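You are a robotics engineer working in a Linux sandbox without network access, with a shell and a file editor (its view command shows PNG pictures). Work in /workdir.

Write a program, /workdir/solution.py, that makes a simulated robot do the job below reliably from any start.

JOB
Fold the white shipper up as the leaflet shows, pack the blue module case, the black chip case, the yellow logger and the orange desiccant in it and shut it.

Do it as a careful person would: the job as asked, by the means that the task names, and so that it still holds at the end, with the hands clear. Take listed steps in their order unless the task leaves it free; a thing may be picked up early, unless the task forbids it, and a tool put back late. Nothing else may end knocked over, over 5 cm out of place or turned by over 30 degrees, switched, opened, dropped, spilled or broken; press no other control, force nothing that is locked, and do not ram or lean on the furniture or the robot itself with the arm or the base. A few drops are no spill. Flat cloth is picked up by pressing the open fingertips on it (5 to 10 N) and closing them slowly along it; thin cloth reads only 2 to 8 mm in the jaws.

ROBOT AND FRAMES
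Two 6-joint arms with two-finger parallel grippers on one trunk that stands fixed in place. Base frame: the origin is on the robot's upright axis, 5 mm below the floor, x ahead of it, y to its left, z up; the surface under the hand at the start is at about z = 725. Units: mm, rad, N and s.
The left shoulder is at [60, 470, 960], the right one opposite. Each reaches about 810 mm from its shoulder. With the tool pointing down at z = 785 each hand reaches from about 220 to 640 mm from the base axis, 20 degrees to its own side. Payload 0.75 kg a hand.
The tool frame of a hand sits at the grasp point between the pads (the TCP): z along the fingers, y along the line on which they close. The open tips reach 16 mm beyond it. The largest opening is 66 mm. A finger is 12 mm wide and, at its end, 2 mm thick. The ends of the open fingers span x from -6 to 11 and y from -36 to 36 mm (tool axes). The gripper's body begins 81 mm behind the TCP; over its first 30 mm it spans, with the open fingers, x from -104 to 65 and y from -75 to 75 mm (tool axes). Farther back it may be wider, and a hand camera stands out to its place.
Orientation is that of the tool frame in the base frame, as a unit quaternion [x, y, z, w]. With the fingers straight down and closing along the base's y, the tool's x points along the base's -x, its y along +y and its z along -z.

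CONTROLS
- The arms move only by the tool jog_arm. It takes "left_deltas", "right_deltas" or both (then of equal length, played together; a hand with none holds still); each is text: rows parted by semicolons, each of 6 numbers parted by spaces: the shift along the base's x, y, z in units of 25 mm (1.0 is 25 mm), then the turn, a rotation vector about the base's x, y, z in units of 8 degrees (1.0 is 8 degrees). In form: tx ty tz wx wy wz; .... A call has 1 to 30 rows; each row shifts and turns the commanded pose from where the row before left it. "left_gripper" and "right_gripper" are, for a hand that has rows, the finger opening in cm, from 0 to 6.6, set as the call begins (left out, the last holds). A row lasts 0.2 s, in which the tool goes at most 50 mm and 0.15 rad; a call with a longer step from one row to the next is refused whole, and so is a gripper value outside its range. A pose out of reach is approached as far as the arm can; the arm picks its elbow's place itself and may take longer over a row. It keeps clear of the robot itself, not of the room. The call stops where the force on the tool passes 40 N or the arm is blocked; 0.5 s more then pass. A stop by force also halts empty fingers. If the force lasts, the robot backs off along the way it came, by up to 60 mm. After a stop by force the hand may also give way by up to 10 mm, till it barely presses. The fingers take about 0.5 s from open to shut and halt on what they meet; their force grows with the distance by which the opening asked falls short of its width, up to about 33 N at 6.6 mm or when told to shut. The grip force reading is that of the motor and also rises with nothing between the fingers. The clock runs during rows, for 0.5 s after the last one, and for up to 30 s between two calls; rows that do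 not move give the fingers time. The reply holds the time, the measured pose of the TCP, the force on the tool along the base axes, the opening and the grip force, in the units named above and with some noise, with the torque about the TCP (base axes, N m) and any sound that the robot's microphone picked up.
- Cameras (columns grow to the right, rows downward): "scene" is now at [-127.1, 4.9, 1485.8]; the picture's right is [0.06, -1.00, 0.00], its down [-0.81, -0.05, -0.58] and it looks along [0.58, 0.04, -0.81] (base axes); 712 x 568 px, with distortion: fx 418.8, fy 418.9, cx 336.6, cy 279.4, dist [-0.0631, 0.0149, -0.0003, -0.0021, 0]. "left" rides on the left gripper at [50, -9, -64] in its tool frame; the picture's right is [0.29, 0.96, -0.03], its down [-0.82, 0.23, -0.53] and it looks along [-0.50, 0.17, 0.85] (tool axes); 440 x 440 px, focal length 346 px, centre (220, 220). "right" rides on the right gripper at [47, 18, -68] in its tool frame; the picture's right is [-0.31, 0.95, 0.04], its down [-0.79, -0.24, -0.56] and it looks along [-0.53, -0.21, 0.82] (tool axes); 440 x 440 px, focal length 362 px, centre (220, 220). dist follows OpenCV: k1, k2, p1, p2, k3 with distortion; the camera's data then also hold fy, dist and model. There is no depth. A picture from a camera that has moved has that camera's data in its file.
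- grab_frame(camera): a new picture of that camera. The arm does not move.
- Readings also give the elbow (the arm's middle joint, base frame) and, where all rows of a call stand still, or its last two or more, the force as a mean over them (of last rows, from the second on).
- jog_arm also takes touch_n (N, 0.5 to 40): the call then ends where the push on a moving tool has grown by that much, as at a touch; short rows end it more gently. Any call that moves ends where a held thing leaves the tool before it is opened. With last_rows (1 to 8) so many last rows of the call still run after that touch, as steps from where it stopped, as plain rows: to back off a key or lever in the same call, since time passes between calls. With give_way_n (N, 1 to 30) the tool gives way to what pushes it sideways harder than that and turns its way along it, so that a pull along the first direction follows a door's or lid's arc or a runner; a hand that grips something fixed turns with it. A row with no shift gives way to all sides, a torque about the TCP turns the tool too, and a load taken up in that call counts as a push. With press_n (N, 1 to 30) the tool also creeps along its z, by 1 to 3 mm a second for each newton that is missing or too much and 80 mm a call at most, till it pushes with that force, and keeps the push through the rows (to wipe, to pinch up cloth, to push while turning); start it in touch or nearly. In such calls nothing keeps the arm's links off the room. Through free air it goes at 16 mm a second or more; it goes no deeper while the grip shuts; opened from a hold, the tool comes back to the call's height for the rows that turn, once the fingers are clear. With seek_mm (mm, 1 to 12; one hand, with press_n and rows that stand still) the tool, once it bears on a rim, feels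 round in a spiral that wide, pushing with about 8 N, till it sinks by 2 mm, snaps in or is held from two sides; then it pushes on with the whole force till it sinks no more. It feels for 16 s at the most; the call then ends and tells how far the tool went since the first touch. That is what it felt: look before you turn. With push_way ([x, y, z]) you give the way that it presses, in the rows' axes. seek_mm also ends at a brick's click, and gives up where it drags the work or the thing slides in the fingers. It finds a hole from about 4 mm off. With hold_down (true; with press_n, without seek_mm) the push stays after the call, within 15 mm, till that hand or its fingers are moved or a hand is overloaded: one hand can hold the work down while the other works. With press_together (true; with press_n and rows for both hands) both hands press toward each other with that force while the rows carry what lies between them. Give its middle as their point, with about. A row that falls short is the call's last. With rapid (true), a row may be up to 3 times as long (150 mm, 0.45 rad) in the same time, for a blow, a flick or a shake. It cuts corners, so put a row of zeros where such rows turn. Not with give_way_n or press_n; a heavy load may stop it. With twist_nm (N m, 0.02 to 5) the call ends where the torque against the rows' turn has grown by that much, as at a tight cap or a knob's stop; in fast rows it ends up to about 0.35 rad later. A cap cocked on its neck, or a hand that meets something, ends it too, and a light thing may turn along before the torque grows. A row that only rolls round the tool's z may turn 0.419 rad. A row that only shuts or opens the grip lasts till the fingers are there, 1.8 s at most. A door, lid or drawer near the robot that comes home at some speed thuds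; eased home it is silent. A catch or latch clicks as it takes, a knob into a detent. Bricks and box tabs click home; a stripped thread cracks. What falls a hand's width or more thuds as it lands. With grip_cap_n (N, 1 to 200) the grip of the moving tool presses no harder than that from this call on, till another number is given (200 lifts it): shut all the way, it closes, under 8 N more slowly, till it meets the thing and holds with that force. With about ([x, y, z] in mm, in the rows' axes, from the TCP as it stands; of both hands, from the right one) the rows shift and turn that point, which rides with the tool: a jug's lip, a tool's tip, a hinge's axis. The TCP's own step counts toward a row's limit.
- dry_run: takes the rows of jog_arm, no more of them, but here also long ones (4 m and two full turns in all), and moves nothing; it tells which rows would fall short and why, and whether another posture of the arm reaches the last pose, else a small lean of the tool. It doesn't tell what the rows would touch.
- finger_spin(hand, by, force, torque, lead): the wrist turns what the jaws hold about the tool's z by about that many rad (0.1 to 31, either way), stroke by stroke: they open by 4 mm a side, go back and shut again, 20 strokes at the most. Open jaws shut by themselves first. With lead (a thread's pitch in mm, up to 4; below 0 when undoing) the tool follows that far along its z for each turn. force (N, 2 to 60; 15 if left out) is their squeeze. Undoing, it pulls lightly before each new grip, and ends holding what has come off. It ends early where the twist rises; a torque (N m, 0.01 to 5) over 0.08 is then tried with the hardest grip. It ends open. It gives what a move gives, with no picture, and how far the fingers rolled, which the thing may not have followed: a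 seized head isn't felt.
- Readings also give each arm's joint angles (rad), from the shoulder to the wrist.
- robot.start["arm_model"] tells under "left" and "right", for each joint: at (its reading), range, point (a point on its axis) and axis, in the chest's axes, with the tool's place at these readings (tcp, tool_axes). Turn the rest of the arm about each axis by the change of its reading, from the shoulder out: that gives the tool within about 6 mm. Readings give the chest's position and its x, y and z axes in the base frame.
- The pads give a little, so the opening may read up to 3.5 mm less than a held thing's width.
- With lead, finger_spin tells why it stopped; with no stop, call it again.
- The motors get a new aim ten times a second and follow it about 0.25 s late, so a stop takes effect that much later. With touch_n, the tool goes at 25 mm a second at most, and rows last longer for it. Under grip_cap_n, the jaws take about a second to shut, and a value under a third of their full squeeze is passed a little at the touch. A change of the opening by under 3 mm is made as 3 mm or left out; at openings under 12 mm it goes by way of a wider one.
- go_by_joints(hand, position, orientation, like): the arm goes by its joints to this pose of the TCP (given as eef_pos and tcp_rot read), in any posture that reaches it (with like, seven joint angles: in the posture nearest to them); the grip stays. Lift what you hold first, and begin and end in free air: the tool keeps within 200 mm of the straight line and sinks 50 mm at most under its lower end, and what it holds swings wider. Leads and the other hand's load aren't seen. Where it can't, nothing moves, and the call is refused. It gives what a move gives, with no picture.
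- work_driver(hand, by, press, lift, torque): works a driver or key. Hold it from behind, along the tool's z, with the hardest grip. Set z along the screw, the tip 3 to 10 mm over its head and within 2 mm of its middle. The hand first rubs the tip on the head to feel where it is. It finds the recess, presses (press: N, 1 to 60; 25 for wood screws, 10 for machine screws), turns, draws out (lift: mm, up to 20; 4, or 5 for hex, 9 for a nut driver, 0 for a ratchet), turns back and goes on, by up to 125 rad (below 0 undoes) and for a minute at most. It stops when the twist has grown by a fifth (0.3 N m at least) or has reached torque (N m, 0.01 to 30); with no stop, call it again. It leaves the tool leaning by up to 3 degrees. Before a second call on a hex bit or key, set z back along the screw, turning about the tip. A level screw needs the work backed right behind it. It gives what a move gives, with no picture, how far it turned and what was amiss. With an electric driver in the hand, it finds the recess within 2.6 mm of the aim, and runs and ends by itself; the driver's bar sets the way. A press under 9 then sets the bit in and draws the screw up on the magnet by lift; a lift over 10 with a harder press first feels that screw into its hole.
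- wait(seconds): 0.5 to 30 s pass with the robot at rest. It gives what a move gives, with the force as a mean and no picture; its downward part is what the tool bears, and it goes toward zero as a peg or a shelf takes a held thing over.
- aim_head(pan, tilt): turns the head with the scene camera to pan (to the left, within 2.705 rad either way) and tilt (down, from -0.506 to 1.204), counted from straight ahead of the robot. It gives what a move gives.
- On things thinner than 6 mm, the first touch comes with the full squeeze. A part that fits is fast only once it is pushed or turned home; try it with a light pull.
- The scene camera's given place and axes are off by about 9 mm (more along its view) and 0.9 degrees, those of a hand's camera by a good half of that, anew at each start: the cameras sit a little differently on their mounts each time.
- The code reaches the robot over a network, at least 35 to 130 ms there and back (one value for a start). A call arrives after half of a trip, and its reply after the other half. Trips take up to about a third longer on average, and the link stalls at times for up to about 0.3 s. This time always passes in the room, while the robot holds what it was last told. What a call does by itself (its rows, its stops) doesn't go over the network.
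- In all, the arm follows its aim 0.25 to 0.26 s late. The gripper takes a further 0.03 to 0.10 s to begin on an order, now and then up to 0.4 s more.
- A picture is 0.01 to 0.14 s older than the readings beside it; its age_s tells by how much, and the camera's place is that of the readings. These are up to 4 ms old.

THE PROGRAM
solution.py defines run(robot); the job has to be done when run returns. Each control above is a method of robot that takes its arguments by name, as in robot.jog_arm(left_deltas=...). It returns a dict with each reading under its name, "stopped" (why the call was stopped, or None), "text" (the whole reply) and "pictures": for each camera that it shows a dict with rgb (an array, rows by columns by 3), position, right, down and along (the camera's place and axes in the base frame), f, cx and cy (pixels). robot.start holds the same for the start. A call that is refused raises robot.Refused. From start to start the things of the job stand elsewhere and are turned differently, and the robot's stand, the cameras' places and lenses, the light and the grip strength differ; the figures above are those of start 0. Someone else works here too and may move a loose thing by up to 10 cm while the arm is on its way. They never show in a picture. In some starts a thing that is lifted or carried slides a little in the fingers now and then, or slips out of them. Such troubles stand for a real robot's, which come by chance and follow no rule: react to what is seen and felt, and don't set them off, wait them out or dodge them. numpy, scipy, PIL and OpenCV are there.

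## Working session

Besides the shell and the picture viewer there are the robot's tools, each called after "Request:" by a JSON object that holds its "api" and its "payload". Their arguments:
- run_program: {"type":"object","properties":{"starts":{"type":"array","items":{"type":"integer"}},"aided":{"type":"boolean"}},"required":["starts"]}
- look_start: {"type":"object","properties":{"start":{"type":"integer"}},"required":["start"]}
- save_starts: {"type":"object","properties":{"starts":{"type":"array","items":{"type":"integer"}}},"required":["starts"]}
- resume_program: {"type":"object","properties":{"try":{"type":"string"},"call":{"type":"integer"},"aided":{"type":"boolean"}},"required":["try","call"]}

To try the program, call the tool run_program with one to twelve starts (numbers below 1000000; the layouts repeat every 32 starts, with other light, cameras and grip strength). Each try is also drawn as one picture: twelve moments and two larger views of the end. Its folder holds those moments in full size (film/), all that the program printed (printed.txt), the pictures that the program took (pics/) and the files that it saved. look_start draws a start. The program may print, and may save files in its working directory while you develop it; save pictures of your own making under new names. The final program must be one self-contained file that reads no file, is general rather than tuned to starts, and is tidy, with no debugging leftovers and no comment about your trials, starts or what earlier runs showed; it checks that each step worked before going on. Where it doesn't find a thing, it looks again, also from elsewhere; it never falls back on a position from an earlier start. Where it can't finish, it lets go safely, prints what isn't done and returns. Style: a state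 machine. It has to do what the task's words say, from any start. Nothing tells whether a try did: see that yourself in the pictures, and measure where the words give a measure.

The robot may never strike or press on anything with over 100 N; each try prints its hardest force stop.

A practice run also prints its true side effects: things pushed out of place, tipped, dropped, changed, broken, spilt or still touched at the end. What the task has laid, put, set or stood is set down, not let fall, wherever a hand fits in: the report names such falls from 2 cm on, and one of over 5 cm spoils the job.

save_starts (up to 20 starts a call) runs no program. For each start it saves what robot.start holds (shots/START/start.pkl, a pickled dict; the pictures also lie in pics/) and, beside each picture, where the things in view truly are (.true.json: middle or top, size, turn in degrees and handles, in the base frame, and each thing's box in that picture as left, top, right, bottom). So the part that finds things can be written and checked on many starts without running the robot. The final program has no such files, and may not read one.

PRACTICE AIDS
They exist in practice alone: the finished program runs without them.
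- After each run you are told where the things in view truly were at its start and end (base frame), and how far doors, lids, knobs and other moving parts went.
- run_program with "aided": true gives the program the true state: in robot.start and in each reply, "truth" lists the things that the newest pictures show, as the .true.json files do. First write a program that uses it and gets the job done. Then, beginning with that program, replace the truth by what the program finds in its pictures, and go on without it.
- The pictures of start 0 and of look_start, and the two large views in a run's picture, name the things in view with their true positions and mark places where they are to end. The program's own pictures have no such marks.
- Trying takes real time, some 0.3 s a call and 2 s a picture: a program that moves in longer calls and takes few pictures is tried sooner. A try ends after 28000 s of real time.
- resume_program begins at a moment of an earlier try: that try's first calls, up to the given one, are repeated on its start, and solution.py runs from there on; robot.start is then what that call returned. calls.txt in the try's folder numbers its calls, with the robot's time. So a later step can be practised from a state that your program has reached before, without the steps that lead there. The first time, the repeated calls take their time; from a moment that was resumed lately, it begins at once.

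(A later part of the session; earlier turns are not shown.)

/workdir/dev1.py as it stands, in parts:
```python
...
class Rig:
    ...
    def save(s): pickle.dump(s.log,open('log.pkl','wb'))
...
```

```bash
cd /workdir && cat src/7_job.py
```

```text
# ---------------------------------------------------------------- the job

SIDES = [end + ' side' for end in ENDS]
LOCKED = {'front wall': 90, 'wall top': 90, 'inner wall': 90, 'far front ear': 90, 'near front ear': 90,
          'far side': 90, 'near side': 90}


STEPS = {'sides': 'the sides are not folded up', 'ears': 'the ears are not folded in',
         'front_wall': 'the front wall is not raised', 'lock': 'the front wall is not locked',
         'wings': 'the wings and the flap are not folded', 'back_wall': 'the back wall is not raised',
         'pack': 'not all four items are packed', 'shut': 'the shipper is not shut'}
MOST_SETBACKS = 5


class Job(Skills):
    """The state machine. Each state does what is still missing of its step and names the next state."""

    def __init__(self, robot):
        super().__init__(robot)
        self.state, self.undone, self.setbacks = 'survey', list(STEPS), 0
        self.place = self.slots = None

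    def advance(self):
        try:
            self.state = getattr(self, self.state)()
        except Setback as setback:
            print(f'{self.state}: {setback}')
            self.setbacks += 1
            self.state = 'recover' if self.setbacks <= MOST_SETBACKS else 'give_up'

    def step_done(self):
        self.undone, self.setbacks = self.undone[1:], 0
        if self.undone:
            return 'clear' if self.misplacement() > 2.2 else self.undone[0]

    def recover(self):
        self.rig.let_go()
        if self.box is None:
            return 'survey'
        self.look()
        return 'clear'

    def give_up(self):
        with suppress(Setback):
            self.rig.let_go()
        print('Not done: ' + '; '.join(STEPS[step] for step in self.undone) + '.')

    def misplacement(self):
        frame = self.box.frame
        return max(norm((frame - self.place)[:3, 3]) / 7, norm(turn_between(frame, self.place)) / 0.04)

    def survey(self):
        """Finds the blank, and learns from its outline where the hands and the cameras truly are."""
        rig, sights, fingers = self.rig, [], {}
        rig.call('aim_head', pan=0, tilt=0.93)
        for arm in rig.arms.values():
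            arm.sync()
        rig.park()
        scene = rig.scene()
        frame = find_blank(scene)
        if frame is None:
            raise Setback('the blank is not in view')
        for name, arm in rig.arms.items():
            for tip in viewpoints(arm, frame, 12):
                arm.travel(tip)
                view = arm.view(slack=5)
                sights.append(Sight(name, arm.q, view, find_camera(view, frame)))
            rig.park(arm)
            fingers[name] = find_fingers([sight.view for sight in sights if sight.name == name], arm.mount)
        mounts = {name: arm.mount for name, arm in rig.arms.items()}
        sights = [sight for sight in sights if sight.camera is not None]
        flaws, head, frame, agreeing = calibrate(scene, sights, mounts, fingers, frame)
        if agreeing < 17:
            raise Setback('the pictures of the blank do not agree')
        for name, arm in rig.arms.items():
            arm.flaws = flaws[name]
        rig.head, self.box = head, Shipper(frame)
        self.back, self.front = list(rig.arms.values())[::int(self.box.sense)]
        self.place = easiest((self.ease_at(place), place) for place in
                             (self.box.square_at(x, y) for x in range(408, 441, 4) for y in (-57, -47, -67)))
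        return 'clear'

    def ease_at(self, place):
        """How well the hands take the tightest poses of the folding with the shipper at a place."""
        box = Shipper(place)
        return min(self.front.ease(Crease(box, 'near side', -10, 37, -90).at_edge(0),
                                   Crease(box, 'far side', -10, 37, -90).at_edge(0),
                                   box.at([0, 170, 9], 40, -90, -90)),
                   self.back.ease(Crease(box, 'near wing', 220, 30, 90).at_edge(0),
                                  box.at([-56, -95, 58], 60, 104, 194), box.at([0, 25, 9], 40, 90, 90)))

    def clear(self):
        """Moves the items out of the way of the shipper and the hands."""
        frames = [self.box.frame] + line(self.box.frame, self.place, 20, 0.08)
        zones = [(frame, (162, -205, 350)) for frame in frames] + [(self.place, (180, -220, 378))]

        def in_the_way(points):
            places = [(apply(inv(frame), points), limits) for frame, limits in zones]
            return any(np.any((abs(p[:, 0]) < x) & (low < p[:, 1]) & (p[:, 1] < high)) for p, (x, low, high) in places)

        if self.undone[0] in ('pack', 'shut'):
            return 'square'
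        for _ in range(8):
            self.find_items()
            name = next((name for name, item in self.items.items() if in_the_way(item_cloud(item))), None)
            if name is None:
                return 'square'
            side = np.sign(self.items[name].place[1] - self.box.frame[1, 3])
            spots = [spot for spot in corners(range(330, 571, 30), side * np.arange(340, 551, 30), [self.box.floor])
                     if not in_the_way(spot + corners([-70, 70], [-70, 70], [0])) and is_bare(self.scene, spot, 62)]
            if not spots:
                raise Setback(f'there is no room for the {name}')
            spot = min(spots, key=lambda spot: norm(spot[:2] - [420, 420 * side]))
            self.transfer(name, [item_pose(spot, yaw) for yaw in (0, -30, 30)])
        raise Setback('the items keep getting in the way')

    def side_lifts(self, name):
        """The ways to pin the shipper so that the other hand can raise a side, with their ease."""
        for arm, holder in itertools.permutations((self.front, self.back)):
            for y, slant in itertools.product((0, 30, -30, 50, -50), (44, 32, 20)):
                pin = self.pin_pose(holder, y, slant)
                for ease, _ in self.edge_holds(arm, name, pin):
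                    yield min(ease, holder.ease(pin, shift(z=85) @ pin)), (holder, y, slant)

    def side_grip(self, goal, least):
        """The hand, and its place on one of the sides, for taking the shipper to a goal."""
        sides = {name: 1 if self.box.folds[name] >= 24 else max(ease for ease, _ in self.side_lifts(name))
                 for name in sorted(SIDES, key=lambda name: -self.box.folds[name])}

        def options():
            for name, along, lean, arm in itertools.product(sides, (55, 30, 0, -30, -55), (10, 0, 20, -10, 30),
                                                            (self.back, self.front)):
                azimuth = self.azimuth(arm)
                crease = Crease(self.box, name, along * np.sign(azimuth), lean, azimuth)
                held = inv(self.box.frame) @ crease.at(8, 32)
                poses = [between(self.box.frame, goal, t) @ held for t in (0, 0.5, 1)]
                yield min(sides[name], arm.ease(*poses, crease.at(20, 80), crease.at(20, 5))), (arm, crease)
        return easiest(options(), least)

    def square(self):
        """Slides the shipper to where both hands reach all of it."""
        for lenience in (1, 1, 1, 1.2, 1.5, 2):
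            self.rig.rest()
            self.look()
            if self.misplacement() < lenience:
                return self.undone[0]
            for share, least in ((1, 0.2), (0.5, 0.2), (0.25, 0.1), (0.25, -0.3)):
                with suppress(Setback):
                    goal = between(self.box.frame, self.place, share)
                    arm, crease = self.side_grip(goal, least)
                    break
            else:
                raise Setback('no hand reaches the shipper')
            if self.box.folds[crease.name] < 24:
                holder, *pin = easiest(self.side_lifts(crease.name))
                self.hold(holder, *pin)
                self.start_folds(self.other(holder), [crease.name], least=24)
                self.rig.rest()
            self.drag(arm, crease, goal)
        raise Setback('the shipper does not come to lie square')

    def set_folds(self, arm, aims, fold):
        """Folds each crease past its aim, and farther if it springs back by too much."""
        most = {name: aim / 0.6 for name, aim in aims.items()}
        for attempt in range(4):
            short = [name for name, aim in aims.items() if self.box.folds[name] < aim - 4 - attempt]
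            if not short:
                return
            for name in short * (attempt < 3):
                most[name] += min(12, (aims[name] - self.box.folds[name]) / 0.6) * (attempt > 0)
                fold(name, most[name])
            self.rig.rest(arm)
            self.look()
        raise Setback(' and '.join(short) + ' will not stay folded')

    def sides(self):
        self.hold(self.back, 25)
        self.start_folds(self.front, SIDES)

        def fold(name, most):
            self.bend(self.front, Crease(self.box, name, -20, 37, -90), most)
            self.box.expect({ear: min(0, 135 - most) for ear in hanging_on([name])[1:]})
        self.set_folds(self.front, dict.fromkeys(SIDES, 90), fold)
        return self.step_done()

    def ears(self):
        if not self.back.push.any():
            self.hold(self.back, 25)
        self.set_folds(self.front, {end + ' front ear': 81 for end in ENDS},
                       lambda name, most: self.swing_ear(self.front, name, most, 33))
        self.rig.rest()
        self.hold(self.front, -25, lean=22, force=16)
        self.set_folds(self.back, {end + ' back ear': 91 for end in ENDS},
                       lambda name, most: self.swing_ear(self.back, name, most, 42))
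        self.rig.rest()
        return self.step_done()

    def front_wall(self):
        """Raises the front wall against the ears and gives its top a first roll."""
        arm, box = self.front, self.box
        crease = Crease(box, 'front wall', 0, 0, 180)

        def at(u, z):
            return crease.at(u, z, -25, -15)

        self.hold(self.back, 35)
        self.start_folds(arm, ['front wall'], most=55, least=9)
        u, z = on_inner_wall(box.folds['front wall'], box.folds['wall top'] + box.folds['inner wall'])
        arm.travel(at(max(u + 24, 114 - z), z + 50), grip=30)
        arm.land(at(112, 5))
        box.expect({'front wall': 52, 'wall top': 18, 'inner wall': 32})
        sweep = [(wall, 12 + wall / 4) for wall in range(0, 91, 5)] + [(90, roll) for roll in range(35, 101, 5)]
        arm.play(line(arm.aim, at(94, 5), 4) + [at(*on_inner_wall(*angles)) for angles in sweep])
        self.rig.wait(8)
        arm.play([at(*on_inner_wall(*angles)) for angles in ramp((90, 100), (45, 50), 7)])
        arm.rise(50)
        self.rig.rest(arm)
        self.look()
        if box.folds['front wall'] < 35:
            raise Setback('the front wall does not come up')
        return self.step_done()

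    def lock(self):
        """Rolls the inner wall over the ears, and squeezes and presses it until its tabs click home."""
        box, front, back = self.box, self.front, self.back
        crease = Crease(box, 'front wall', 38, -7, 180)

        def inner(width, *places):
            return [crease.at(u, z, 0, width / 2 + 1) for u, z in places]

        def ridge(y, z):
            return box.at([-56, y, z], 60, 104, 194)

        if not back.push.any():
            self.hold(back, 35)
        front.travel(*inner(56, (50, 125)), grip=56)
        box.expect(LOCKED)
        front.go(*inner(56, (50, 72)))
        front.go(*inner(56, (30, 72), (10, 80), (-12, 78), (-32, 66), (-37, 56)), step=5)
        back.rise(80)
        back.go(ridge(-10, 110), ridge(-95, 82))
        back.land(ridge(-95, 57))
        back.press(box.way(0, 7, -22))
        front.go(*inner(56, (-37, 45), (-33, 36)), step=3, push=down(5))
        for width, u, z in ((38, -28, 28), (26, -20, 22), (16, -13, 19)):
            front.go(*inner(width, (u, z)), step=6, grip=width, cap=14)
        self.rig.wait(DWELL)
        back.stay(push=down(2))
        front.go(*inner(10, (-8, 21)), grip=0, push=down(0), cap=FULL_GRIP)
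        if front.width > 11.5:
            raise Setback('the inner wall does not go down')
        back.press(box.way(0, 7, -24))
        depth = 50 - crease.place(front.tip)[1]
        for roll in (10, 0, 12, 0, 14, 0, 14):
            if self.rig.clicks < 2:
                width = (10 + depth * sin(max(0, roll - 5))) / cos(roll)
                front.go(crease.at(-8.5, 50 - (depth + 10 * sin(roll)) / cos(roll), roll, width / 2),
                         push=down(12), cap=FULL_GRIP if roll else 12)
        front.stay(push=down(0))
        front.stay(2, grip=40, cap=FULL_GRIP)
        self.rig.wait(DWELL)
        front.rise(70)
        self.rig.rest(front)
        self.rig.rest()
        if self.rig.clicks < 2:
            raise Setback('the tabs did not click home')
        box.loose = {}
        return self.step_done()

    def wings(self):
        aims = {'far wing': 87, 'near wing': 87, 'flap': 65}
        self.hold(self.front, 170)
        self.start_folds(self.back, aims)
        creases = {name: Crease(self.box, name, *((0, 0, 180) if name == 'flap' else (220, 30, 90))) for name in aims}
        self.set_folds(self.back, aims, lambda name, most: self.bend(self.back, creases[name], most))
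        self.rig.rest()
        return self.step_done()

    def fork(self, wall, lid, lean, y=278):
        """The open back hand with its lower fingertip on the outside of the lid."""
        return self.box.at(on_lid(y, wall, lid), lean, 90, 180, -OPEN / 2)

    def raise_lid(self):
        """Gets a fingertip under the lid and stands the back wall up. Gives the poses on the way."""
        wall, lid = self.box.folds['back wall'], self.box.folds['lid']
        start = (max(5, wall + 0.77 * lid - 5), 1, np.interp(wall, (5, 30), (55, 60)))
        way = [self.fork(*start, 370), self.fork(*start)]
        self.back.travel(shift(z=70) @ way[0], grip=OPEN)
        self.back.land(way[0])
        middle = (max(40, start[0]), 10, 60)
        way = line(*way, 15) + [self.fork(*a) for a in ramp(start, middle, 3) + ramp(middle, (90, 15, 43), 2.5)]
        self.box.expect({'back wall': 35, 'lid': 2})
        self.back.play(way)
        return [self.fork(*start, 370)] + way

    def back_wall(self):
        arm, box = self.back, self.box

        def flap(angle, y=328, x=None):
            poses = panel_poses({'back wall': 0.8 * angle, 'lid': 0.2 * angle, 'flap': box.folds['flap']})
            place = [along if x is None else x, y, CARD / 2]
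            return box.put(poses['flap'] @ pose([[-1, 0, 0], [0, 0, -1], [0, -1, 0]], place))

        self.hold_ridge()
        self.look()
        if box.folds['back wall'] + box.folds['lid'] < 8:
            along = easiest((arm.ease(flap(0, 390, x), flap(57, x=x), flap(30, 380, x)), x) for x in (0, -25, -50))
            arm.travel(flap(0, 390), grip=30)
            arm.land(flap(0))
            arm.stay(grip=0, cap=12)
            box.expect({'back wall': 6, 'lid': 6})
            arm.play([flap(angle) for angle in range(0, 58, 3)])
            self.rig.wait(4)
            arm.play([flap(angle) for angle in range(55, 29, -5)])
            arm.stay(grip=50)
            arm.go(flap(30, 380), cap=FULL_GRIP)
            self.rig.park(arm)
            self.look()
        self.raise_lid()
        self.rig.wait(4)
        arm.play([self.fork(*a) for a in ramp((90, 15, 43), (40, 10, 60), 3) + ramp((40, 10, 60), (20, 1, 58), 3)])
        arm.go(self.fork(20, 1, 58, 380))
        self.rig.obstacles = box.cloud()
        self.rig.park()
        self.look()
        if box.folds['back wall'] < 18:
            raise Setback('the back wall does not come up')
        self.place = box.square_at(392, 0)
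        return self.step_done()

    def plan_slots(self):
        """Two rows along the shipper, with each far place filled by the hand on its own side."""
        blue, black = (np.sign(self.items[name].place[1]) if name in self.items else 1 for name in (BLUE, BLACK))
        row, far = blue * self.box.sense, -blue * black
        return {BLUE: (30, 33 * row), ORANGE: (-58, 29 * row), BLACK: (46 * far, -29 * row), YELLOW: (-38 * far, -33 * row)}

    def pack(self):
        for _ in range(7):
            self.find_items()
            self.slots = self.slots or self.plan_slots()
            if not self.items:
                return self.step_done()
            name, frame = next(name for name in self.slots if name in self.items), self.box.frame
            yaw = deg(np.arctan2(frame[1, 0], frame[0, 0]))
            self.transfer(name, [item_pose(apply(frame, [*self.slots[name], CARD]), yaw)])
            self.packed[name] = self.slots[name]
        raise Setback('the items do not stay in the shipper')

    def shut(self):
        """Brings the lid down, tucks the flap in against the other hand and presses the lid home."""
        box, front, back = self.box, self.front, self.back

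        def straddle(lid, y=88.5, z=None):
            behind = np.array([0, y, z or 38 - 0.6 * (lid - 64)])
            above = on_lid(brentq(lambda s: norm(on_lid(s, 90, lid) - behind) - OPEN, 140, 230), 90, lid)
            lean = deg(np.arctan2(above[2] - behind[2], behind[1] - above[1]))
            return box.at((above + behind) / 2, lean, 90, 180)

        def tuck(lid, flap):
            return box.at(on_lid(323.5, 90, lid, flap) - [0, 1, 0], 24, -90, 180, -25)

        self.hold_ridge()
        self.look()
        self.raise_lid()
        back.play([self.fork(*a) for a in ramp((90, 15, 43), (90, 50, 35), 3) + ramp((90, 50, 35), (90, 64, 35), 2)])
        back.go(self.fork(90, 64, 35, 200), self.fork(90, 64, 26, 195), straddle(64, 88, 66), straddle(64, 106, 58),
                straddle(64, 106), straddle(64), step=6)
        front.stay(2, push=down(0))
        front.go(*[box.at([0, y, z], 64, -90, 180) for y, z in ((-74, 59), (-125, 64))])
        front.go(box.at([0, -115, 110], 24, -90, 180, -25), tuck(64, 45), grip=50)
        box.expect({'back wall': 89, 'lid': 92})
        box.folds.update({'flap': 86, 'far wing': 90, 'near wing': 90})
        self.rig.play(Move(front, [tuck(64, flap) for flap in range(50, 116, 5)], push=box.way(0, 7, -2)),
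                      Move(back, [back.aim], push=box.way(0, -7, 0)))
        self.rig.play(Move(front, [tuck(lid, 180 - lid) for lid in range(65, 82, 2)]),
                      Move(back, [straddle(lid) for lid in range(65, 82, 2)]))
        self.rig.play(Move(front, [front.aim], push=down(0)),
                      Move(back, [straddle(lid) for lid in range(82, 93, 2)], push=down(8)))
        front.go(*[shift(*box.way(0, y, z)) @ front.aim for y, z in ((-20, 15), (-90, 30))])
        self.rig.wait(15)
        back.stay(4, push=down(0))
        back.go(shift(*box.way(0, 20, 60)) @ back.aim, step=4)
        self.rig.obstacles = box.cloud()
        self.rig.park()
        self.rig.wait(5)
        self.look()
        if box.folds['back wall'] + box.folds['lid'] < 174:
            raise Setback('the lid does not stay down')
        return self.step_done()


def run(robot):
    job = Job(robot)
    while job.state:
        job.advance()
```

```bash
cd /workdir && cat src/4_motion.py src/5_plan.py && cat sol.sh o.sh
```

```text
# ---------------------------------------------------------------- moving

STIFFNESS = np.array([82, 225, 285, 63, 133, 10.4])
PLAY, PLAY_PER_LOAD = np.array([3, 2.5, 3, 3.3, 3.5, 3.4]) * 1e-3, 1.5e-3
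SAG = np.array([0, 2.6, 2.4, 4, 2, 0]) * 1e-3
OPEN, FULL_GRIP = 66, 200
Move = namedtuple('Move', 'arm path grip push', defaults=(None, None))


def camera_pose(picture):
    axes = Rotation.from_matrix(np.c_[picture['right'], picture['down'], picture['along']])
    return pose(axes.as_matrix(), picture['position'])


def lowest(tip):
    return apply(tip, np.vstack([corners([0, 9], [-34, 34], [0])] + HAND_PARTS))[:, 2].min()


class Arm:
    """An arm that is told true poses of its fingertips, and makes up for offsets, sag and friction."""

    def __init__(self, rig, name, reply):
        self.rig, self.name = rig, name
        self.flaws, self.drift, self.strayed = Flaws(), np.zeros(6), False
        self.read(reply)
        self.command, self.target, self.push = self.reading, self.q, np.zeros(3)
        self.mount = inv(self.reading @ TIP) @ camera_pose(reply['pictures'][name])

    def read(self, reply):
        get = lambda key: reply[f'{self.name}_{key}']
        self.q, self.width = np.delete(get('joint angles'), 2), get('gripper_width')
        self.reading = pose(Rotation.from_quat(get('tcp_rot')).as_matrix(), get('eef_pos'))

    def sync(self):
        """Gives the arm an absolute pose, so that the one to which the rows add up is known."""
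        self.command, self.strayed = self.reading, False
        self.rig.call('go_by_joints', hand=self.name, position=self.command[:3, 3].tolist(),
                      orientation=Rotation.from_matrix(self.command[:3, :3]).as_quat().tolist(),
                      like=np.insert(self.q, 2, 0).tolist())

    def tip_at(self, q):
        return self.flaws.root @ forward(self.name, q + self.flaws.joints)

    @property
    def tip(self):
        return self.tip_at(self.q)

    @property
    def aim(self):
        return self.tip_at(self.target)

    def joints(self, tip, beyond=0.02):
        q = backward(self.name, inv(self.flaws.root) @ tip)
        if q is None or np.any(np.abs(q - self.flaws.joints - (LOW + HIGH) / 2) > (HIGH - LOW) / 2 + beyond):
            raise Setback(f'the {self.name} hand does not reach that far')
        return q - self.flaws.joints

    def ease(self, *tips):
        """How well the arm takes these poses: 1 with room to spare, below 0 not at all."""
        margins = [1]
        for tip in tips:
            try:
                q = self.joints(tip, np.inf)
            except Setback:
                return -9
            hand = np.vstack([apply(t, np.vstack(HAND_PARTS)) for t in (tip, forward(self.name, q))])
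            margins += [(q[2] - 0.45) / 0.35, (q[4] - 0.18) / 0.25, *(HIGH - q) / 0.12, *(q - LOW) / 0.12,
                        np.maximum(hand[:, 0] - 197, hand[:, 2] - 870).min() / 10]
        return min(margins)

    def parts(self, slack):
        """The corners of convex pieces that enclose the arm, the fingers first."""
        joints = apply(self.flaws.root, chain(self.name, self.q + self.flaws.joints)[0])
        return ([padded(apply(self.tip, part), slack) for part in hand_parts(self.width)]
                + [padded(joints[k:k + 2], 35 + slack) for k in (1, 2)])

    def commands(self, path, push):
        """The poses to ask for on a path along which the push grows or fades to the one given."""
        joints = np.array([self.target] + [self.joints(tip) for tip in path])
        pushes = np.linspace(self.push, self.push if push is None else push, len(joints))
        commands = []
        for k, (q, force) in enumerate(zip(joints, pushes)):
            before = max(k - 1, 0)
            for change in (joints[before + 1:before + 4] - joints[before])[::-1]:
                self.drift = np.where(np.abs(change) > 0.002, np.sign(change), self.drift)
            points, axes, tip = chain(self.name, q)
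            load = weight_torques(points, axes, tip)
            lead = ((PLAY + PLAY_PER_LOAD * np.abs(load)) * self.drift - SAG * load
                    + np.cross(axes, tip[:3, 3] - points) @ force / 1000 / STIFFNESS)
            asked = (q + lead).clip(LOW + 0.004, HIGH - 0.004)
            commands.append(forward(self.name, np.maximum(asked, [-9, -9, 0.35, -9, 0.05, -9])) @ inv(TIP))
        self.target, self.push = joints[-1], pushes[-1]
        return commands

    def rows(self, commands):
        steps = [np.r_[(b - a)[:3, 3] / 25, deg(turn_between(a, b)) / 8]
                 for a, b in zip([self.command] + commands, commands)]
        self.command = commands[-1]
        return '; '.join(' '.join(f'{value:.5f}' for value in step) for step in steps)

    def raised(self, tip, height):
        """A pose higher up, and nearer to the shoulder where the arm would have to stretch for it."""
        wrist = apply(inv(self.flaws.root) @ tip, [0, 0, -HAND]) - shoulder(self.name)
        excess = norm(wrist + [0, 0, max(height, 0)]) - max(norm(wrist), 590)
        return shift(*-1.1 * max(excess, 0) * unit(wrist[:2]), max(height, 0)) @ tip

    def through(self, *tips, step=25):
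        return sum((line(a, b, step) for a, b in zip((self.aim,) + tips, tips)), [])

    def swing(self, origin, goal):
        """A path by the joints, raised where it would sink below the line between its ends."""
        start, end = self.joints(origin), self.joints(goal)
        floors = lowest(origin), lowest(goal)

        def at(t):
            tip = self.tip_at(start + t * (end - start))
            return self.raised(tip, np.interp(t, (0, 1), floors) - lowest(tip))

        times = np.linspace(0, 1, 31)
        tips = [at(t) for t in times]
        rows = np.cumsum([0] + [max(norm(b[:3, 3] - a[:3, 3]) / 36, norm(turn_between(a, b)) / 0.115, 0.01)
                                for a, b in zip(tips, tips[1:])])
        return [at(t) for t in np.interp(ramp(0, max(rows[-1] - 0.4, 0), 1), rows, times)] + [goal]

    def play(self, path, grip=None, push=None, cap=None):
        self.rig.play(Move(self, path, grip, push), cap=cap)

    def go(self, *tips, step=25, **how):
        self.play(self.through(*tips, step=step), **how)

    def route(self, goal, load=()):
        """A path that rises, swings over and sinks, high enough to clear what stands on the table."""
        for height in range(0, 260, 20):
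            ends = [self.raised(tip, TABLE + height - lowest(tip)) for tip in (self.aim, goal)]
            path = self.swing(*ends)
            gaps = [hand_gap(tip, self.width, self.rig.obstacles, load) for tip in [self.aim, goal] + path]
            if min(gaps[2:]) >= min(20, *gaps[:2]) - 1:
                break
        return line(self.aim, ends[0], 25) + path + line(ends[1], goal, 25)

    def travel(self, goal, load=(), **how):
        self.play(self.route(goal, load) + [goal], **how)

    def land(self, goal, **how):
        """Goes straight to a pose, and gently over the last centimetre."""
        near = between(goal, self.aim, min(1, 10 / max(norm(goal[:3, 3] - self.aim[:3, 3]), 1)))
        self.play(self.through(near, step=15) + line(near, goal, 3), **how)

    def stay(self, rows=1, **how):
        self.play([self.aim] * rows, **how)

    def anchor(self):
        """Makes the pose in which the hand was stopped its aim, so that it pushes just as it is told to."""
        self.target, self.drift = self.q, np.zeros(6)

    def press(self, force):
        """Bears on what the hand is about to touch, with a force that counts from where that stops it."""
        self.stay(3, push=0.6 * force)
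        self.play([shift(z=(self.tip - self.aim)[2, 3]) @ self.aim] * 2, push=force)

    def rise(self, height, **how):
        if self.push.any():
            self.stay(push=np.zeros(3))
        self.go(self.raised(self.aim, height), **how)

    def view(self, slack=1):
        picture = self.rig.picture(self.name)
        self.q = backward(self.name, camera_pose(picture) @ inv(self.mount))
        return View(picture, self.tip @ self.mount @ self.flaws.seat, self.parts(slack)[:2])


class Rig:
    """Both arms and the scene camera."""

    def __init__(self, robot):
        self.robot, self.head, self.clicks, self.obstacles = robot, np.eye(4), 0, np.zeros((1, 3))
        self.arms = {name: Arm(self, name, robot.start) for name in SIDE}

    def call(self, control, **arguments):
        """Uses a control. Gives the row in which something slid off the fingers, if that ended the call."""
        try:
            reply = getattr(self.robot, control)(**arguments)
        except self.robot.Refused as refusal:
            raise Setback(str(refusal)) from refusal
        for arm in self.arms.values():
            arm.read(reply)
        lines = reply['text'].splitlines()
        self.clicks += sum(text.count('click') for text in lines if text.startswith('heard'))
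        shortfalls = re.findall(r'(\w+) hand out of reach.*short by ([\d.]+) mm and ([\d.]+) rad', reply['text'])
        for name, distance, angle in shortfalls:
            self.arms[name].strayed = True
            if float(distance) > 8 or float(angle) > 0.1:
                raise Setback(f'the {name} hand falls short')
        trouble = reply['stopped'] or ''
        slid = re.search(r'row (\d+).*left the tool', trouble)
        if trouble and not slid:
            raise Setback(trouble)
        return slid and int(slid[1])

    def play(self, *moves, cap=None):
        """Plays one move for each hand given, together."""
        changes = [norm(move.push - move.arm.push) for move in moves if move.push is not None]
        count = max([len(move.path) for move in moves] + [int(change / 6) + 1 for change in changes])
        plans = {move.arm: move.arm.commands(move.path + move.path[-1:] * (count - len(move.path)), move.push)
                 for move in moves}
        settings = {f'{move.arm.name}_gripper': float(np.clip(move.grip, 0, OPEN)) / 10
                    for move in moves if move.grip is not None}
        if cap:
            settings['grip_cap_n'] = cap
        for _ in range(20):
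            row = self.call('jog_arm', **settings,
                            **{f'{arm.name}_deltas': arm.rows(plan[:30]) for arm, plan in plans.items()})
            plans = self.resumed(plans, row) if row else {arm: plan[30:] for arm, plan in plans.items()}
            if not any(plans.values()):
                return
        raise Setback('the move keeps being stopped')

    def resumed(self, plans, row):
        """A stop slackens both arms. Gives the plans that take them back and go on from that row."""
        count = max(map(len, plans.values()))
        plans = {arm: plans.get(arm, [arm.command] * count)[row - 1:] for arm in self.arms.values()}
        for arm in plans:
            arm.sync()
        return {arm: [between(arm.command, plan[0], t) for t in (0.2, 0.4, 0.6, 0.8)] + plan
                for arm, plan in plans.items()}

    def wait(self, seconds):
        self.call('wait', seconds=seconds)

    def picture(self, camera):
        return self.robot.grab_frame(camera=camera)['pictures'][camera]

    def scene(self):
        picture = self.picture('scene')
        parts = [part for arm in self.arms.values() for part in arm.parts(5)]
        return View(picture, camera_pose(picture) @ self.head, parts + PLATFORM)

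    def rest(self, *arms, place=(350, 340, 900)):
        """Takes hands to their own sides."""
        moves = []
        for arm in arms or self.arms.values():
            goal = tool(np.multiply(place, [1, SIDE[arm.name], 1]), 0, 0, 150 * SIDE[arm.name])
            if arm.push.any():
                arm.rise(80)
            if not np.allclose(arm.aim, goal, atol=0.1):
                moves.append(Move(arm, arm.route(goal), OPEN))
        if moves:
            self.play(*moves, cap=FULL_GRIP)
        for move in moves:
            if move.arm.strayed:
                move.arm.sync()

    def park(self, *arms):
        self.rest(*arms, place=(330, 520, 990))

    def let_go(self):
        """After a setback: loosens the grips, lifts the hands clear and parks them."""
        for arm in sorted(self.arms.values(), key=lambda arm: -lowest(arm.tip)):
            for step in (lambda: arm.stay(grip=arm.width + 14 * (arm.width > 1)),
                         lambda: arm.rise(TABLE + 130 - lowest(arm.tip), step=12), arm.stay):
                with suppress(Setback):
                    arm.target, arm.push = arm.q, np.zeros(3)
                    arm.sync()
                    step()
        self.park()

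# ---------------------------------------------------------------- planning

def viewpoints(arm, frame, count):
    """Poses from which a hand's camera sees the blank, with the wrist set as variously as may be."""
    chance, options = np.random.default_rng(0), []
    for _ in range(1500):
        target = apply(frame, chance.uniform([-60, -100, 0], [60, 220, 0]))
        way = target - shoulder(arm.name)
        swing, lean, roll, distance = chance.uniform([-0.9, -0.3, -2.0, 230], [0.9, 0.8, 2.0, 360])
        axes = rz(np.arctan2(way[1], way[0]) + swing) @ ry(np.pi - lean) @ rz(roll)
        sight = axes @ arm.mount[:3, :3] @ unit(np.array([0, -0.2, 1]))
        tip = pose(axes, target - distance * sight - axes @ arm.mount[:3, 3])
        hand = apply(tip, np.vstack(HAND_PARTS))
        if (sight[2] < -0.6 and lowest(tip) > TABLE + 80 and 200 < hand[:, 0].min() and hand[:, 0].max() < 620
                and arm.ease(tip) == 1):
            options.append(arm.joints(tip))
    if len(options) < count:
        raise Setback('the hands cannot look at the blank')
    chosen = options[:1]
    while len(chosen) < count:
        chosen.append(max(options, key=lambda q: norm(np.array(chosen) - q, axis=1).min()))
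    return [forward(arm.name, q) for q in sorted(chosen, key=lambda q: q[3] + q[5])]


def easiest(options, least=-0.3):
    """Of (ease, choice) pairs in order of preference, the first choice that is about as easy as any."""
    options = list(options)
    most = max(ease for ease, _ in options)
    if most < least:
        raise Setback('no hand reaches it')
    return next(choice for ease, choice in options if ease >= min(most - 0.05, 0.6))


def lift_poses(crease):
    return [crease.at_edge(angle) @ shift(z=-back) for angle, back in ((0, 80), (0, 0), (70, 0), (70, 50))]


def hands_gap(tip, other):
    """About how far the bodies of two hands are apart."""
    points = [corners(*np.linspace(part.min(0), part.max(0), 5).T) for part in HAND_PARTS]
    return hand_gap(tip, OPEN, apply(other, np.vstack(points)))


def item_pose(place, yaw):
    return pose(rz(rad(yaw)), place)


def item_cloud(item):
    spans = [np.linspace(-size / 2, size / 2, 7) for size in item.size]
    return apply(item_pose(item.place, item.yaw), corners(*spans, [ITEM_HEIGHT]))


def over(grasp):
    """The pose before a grasp from which the hand's camera sees the whole item."""
    return grasp @ shift(38, 0, -125)


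def plan_transfer(arms, item, goals, obstacles):
    """The arm and its poses for taking an item across its width and setting it down at one of the goals."""
    def best(arm, places, grip, approach):
        poses = [place @ pose(rz(half), 0) @ grip for place in places for half in (0, np.pi)]
        scores = [arm.ease(tip, approach(tip)) for tip in poses]
        scores = [ease if ease < -0.5 else min(ease, 0.7 + hand_gap(tip, item.size[1] + 8, obstacles) / 10)
                  - 0.03 * norm(turn_between(arm.aim, tip)) for ease, tip in zip(scores, poses)]
        return max(scores), poses[np.argmax(scores)]

    turns = [pose(rz(rad(a)), 0) for a in (range(0, 180, 30) if item.name == ORANGE else [item.yaw])]
    options = []
    for arm, lean, roll in itertools.product(arms, range(-20, 41, 10), (0, -7, 7, -14, 14)):
        height = 4 + 6 * cos(lean) + 5.5 * sin(abs(lean)) + item.size[1] / 2 * sin(abs(roll))
        grip = tool([0, 0, height], lean, 0, 0) @ nudge([0, 0, 0, rad(roll), 0, 0]) @ shift(-3.5, 0, 6)
        ease, pick = best(arm, [shift(*item.place) @ t for t in turns], grip, over)
        cost = abs(lean) / 80 + abs(roll) / 25
        if ease - cost > max([-1.2] + [option[0] for option in options]):
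            other, drop = best(arm, goals, grip, lambda tip: shift(z=70) @ tip)
            if min(ease, other) > -0.3:
                options.append((min(ease, other) - cost, arm, pick, drop))
    if not options:
        raise Setback(f'no hand reaches the {item.name}')
    return max(options, key=lambda option: option[0])[1:]

#!/bin/bash
# sol.sh "first,last,src,tries,ex.fn" : write the dev solution.py
cd /workdir; ./build.sh; printf "import sys; sys.path.insert(0,'/workdir')\nimport harness,ex\nrun=harness.make($1)\n" > solution.py
#!/bin/bash
# o.sh [pattern] : out.txt of the newest run(s), compacted
cd /workdir/runs; p=${1:-$(ls | tail -1 | cut -c1-3)}
for d in $p*; do echo; echo -n "== $d"; sed -e "s/stopped in row/row/g; s/; the commanded pose is now the measured one//g; s/stops so far.*//g; s/the force on the tool//g" -e 's/ (the readings are.*//' -e 's/^  look / L/' -e 's/ 1\.00//' -e 's/ call / /' -e "s/[()']//g" $d/out.txt | cut -c1-190 | awk '/^[0-9]/{printf "\n%s:",$0;next}{printf " |%s",$0}'; done; echo
```

View /workdir/runs/091_start39/film.png

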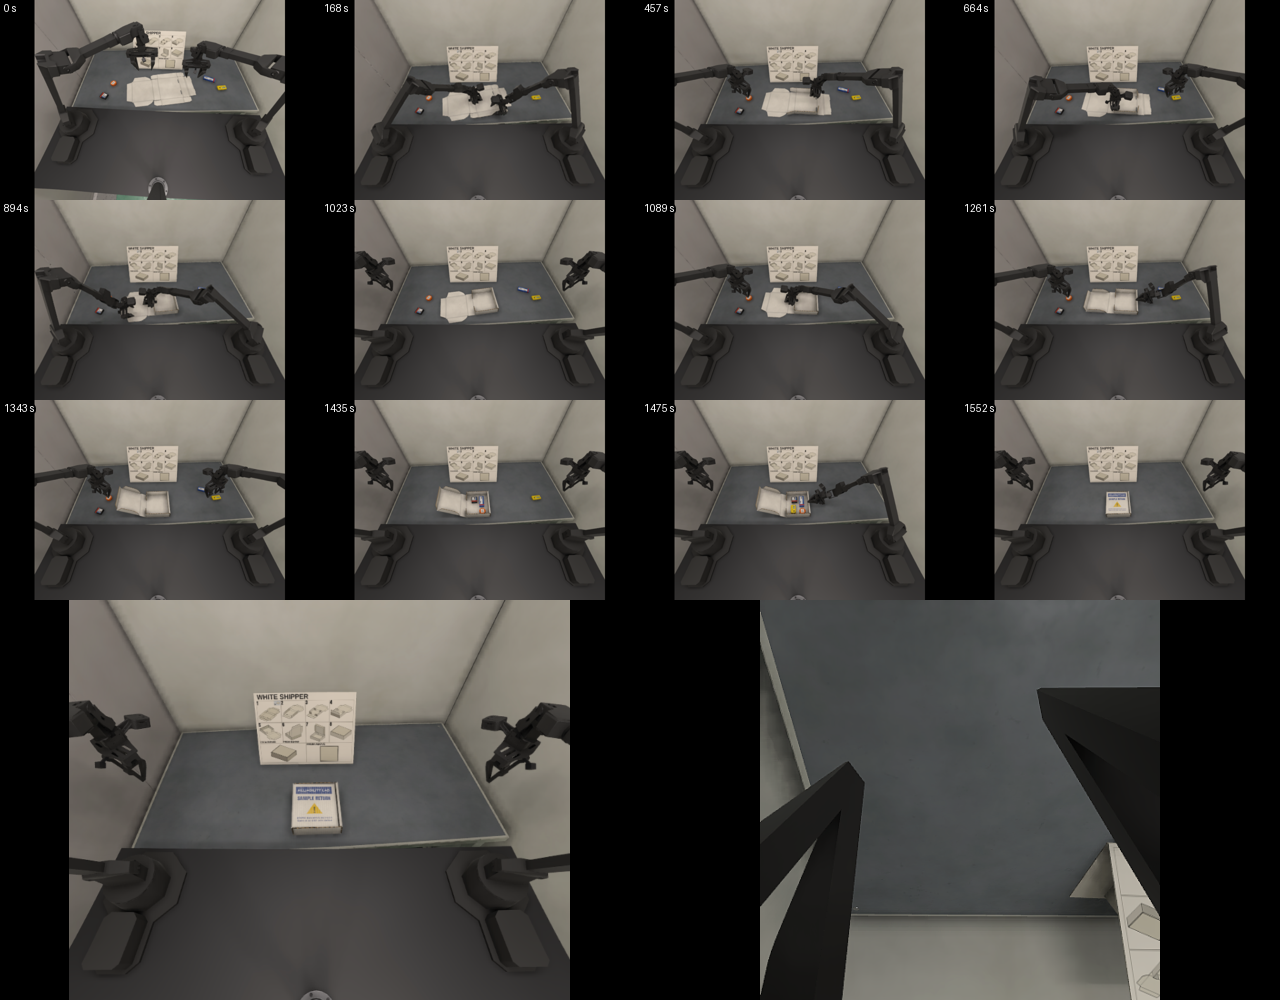

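```bash
cd /workdir && ls runs/091_start39 | grep -v pkl; ls runs/091_start39/film | tail -3; tail -5 runs/091_start39/out.txt | cut -c1-400; python3 - <<'E'
from PIL import Image
import glob
ims=[]
for r in ('091_start39','091_start3'):
    f=sorted(glob.glob(f'runs/{r}/pics/*scene*.png'))[-1]
    im=Image.open(f); print(f,im.size)
    ims.append(im.crop((280,230,430,360)).resize((600,520),Image.BICUBIC))
o=Image.new('RGB',(1200,520)); o.paste(ims[0],(0,0)); o.paste(ims[1],(600,0)); o.save('v/a.png')
E
```

```text
calls.txt
film
film.png
out.txt
p061.png
p063.png
p065.png
p069.png
p082.png
p095.png
p100.png
p107.png
p109.png
p113.png
p126.png
p150.png
p164.png
p172.png
p177.png
p181.png
p195.png
p200.png
p204.png
p217.png
p230.png
p239.png
p239xs.png
p240xl.png
p241xr.png
p256.png
p257.png
p259.png
p261.png
p268.png
p270.png
p274.png
p287.png
p296.png
p329.png
p333.png
p368.png
p392.png
p394xs.png
p395xl.png
p396xr.png
p405.png
p406.png
p408.png
p410.png
p417.png
p419.png
p423.png
p436.png
p449.png
p473.png
p483.png
p488.png
p492.png
p502.png
p513.png
p515.png
p517.png
p524.png
p526.png
p528h.png
p539.png
p541h.png
p552.png
p554h.png
p565.png
p567h.png
p578.png
p580.png
p584.png
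p604.png
p604xs.png
p605xl.png
p606xr.png
pics
printed.txt
solution.py
09_1435s.png
10_1475s.png
11_1552s.png
  look 524 bw=21/30 l=13/-2 ns=96
524 pack
578 shut
  look 604 0.70 bw=86 l=72
  SETBACK 604 the lid does not stay down [('shut', 1675)]
runs/091_start39/pics/649_scene.png (712, 568)
runs/091_start3/pics/641_scene.png (712, 568)
```

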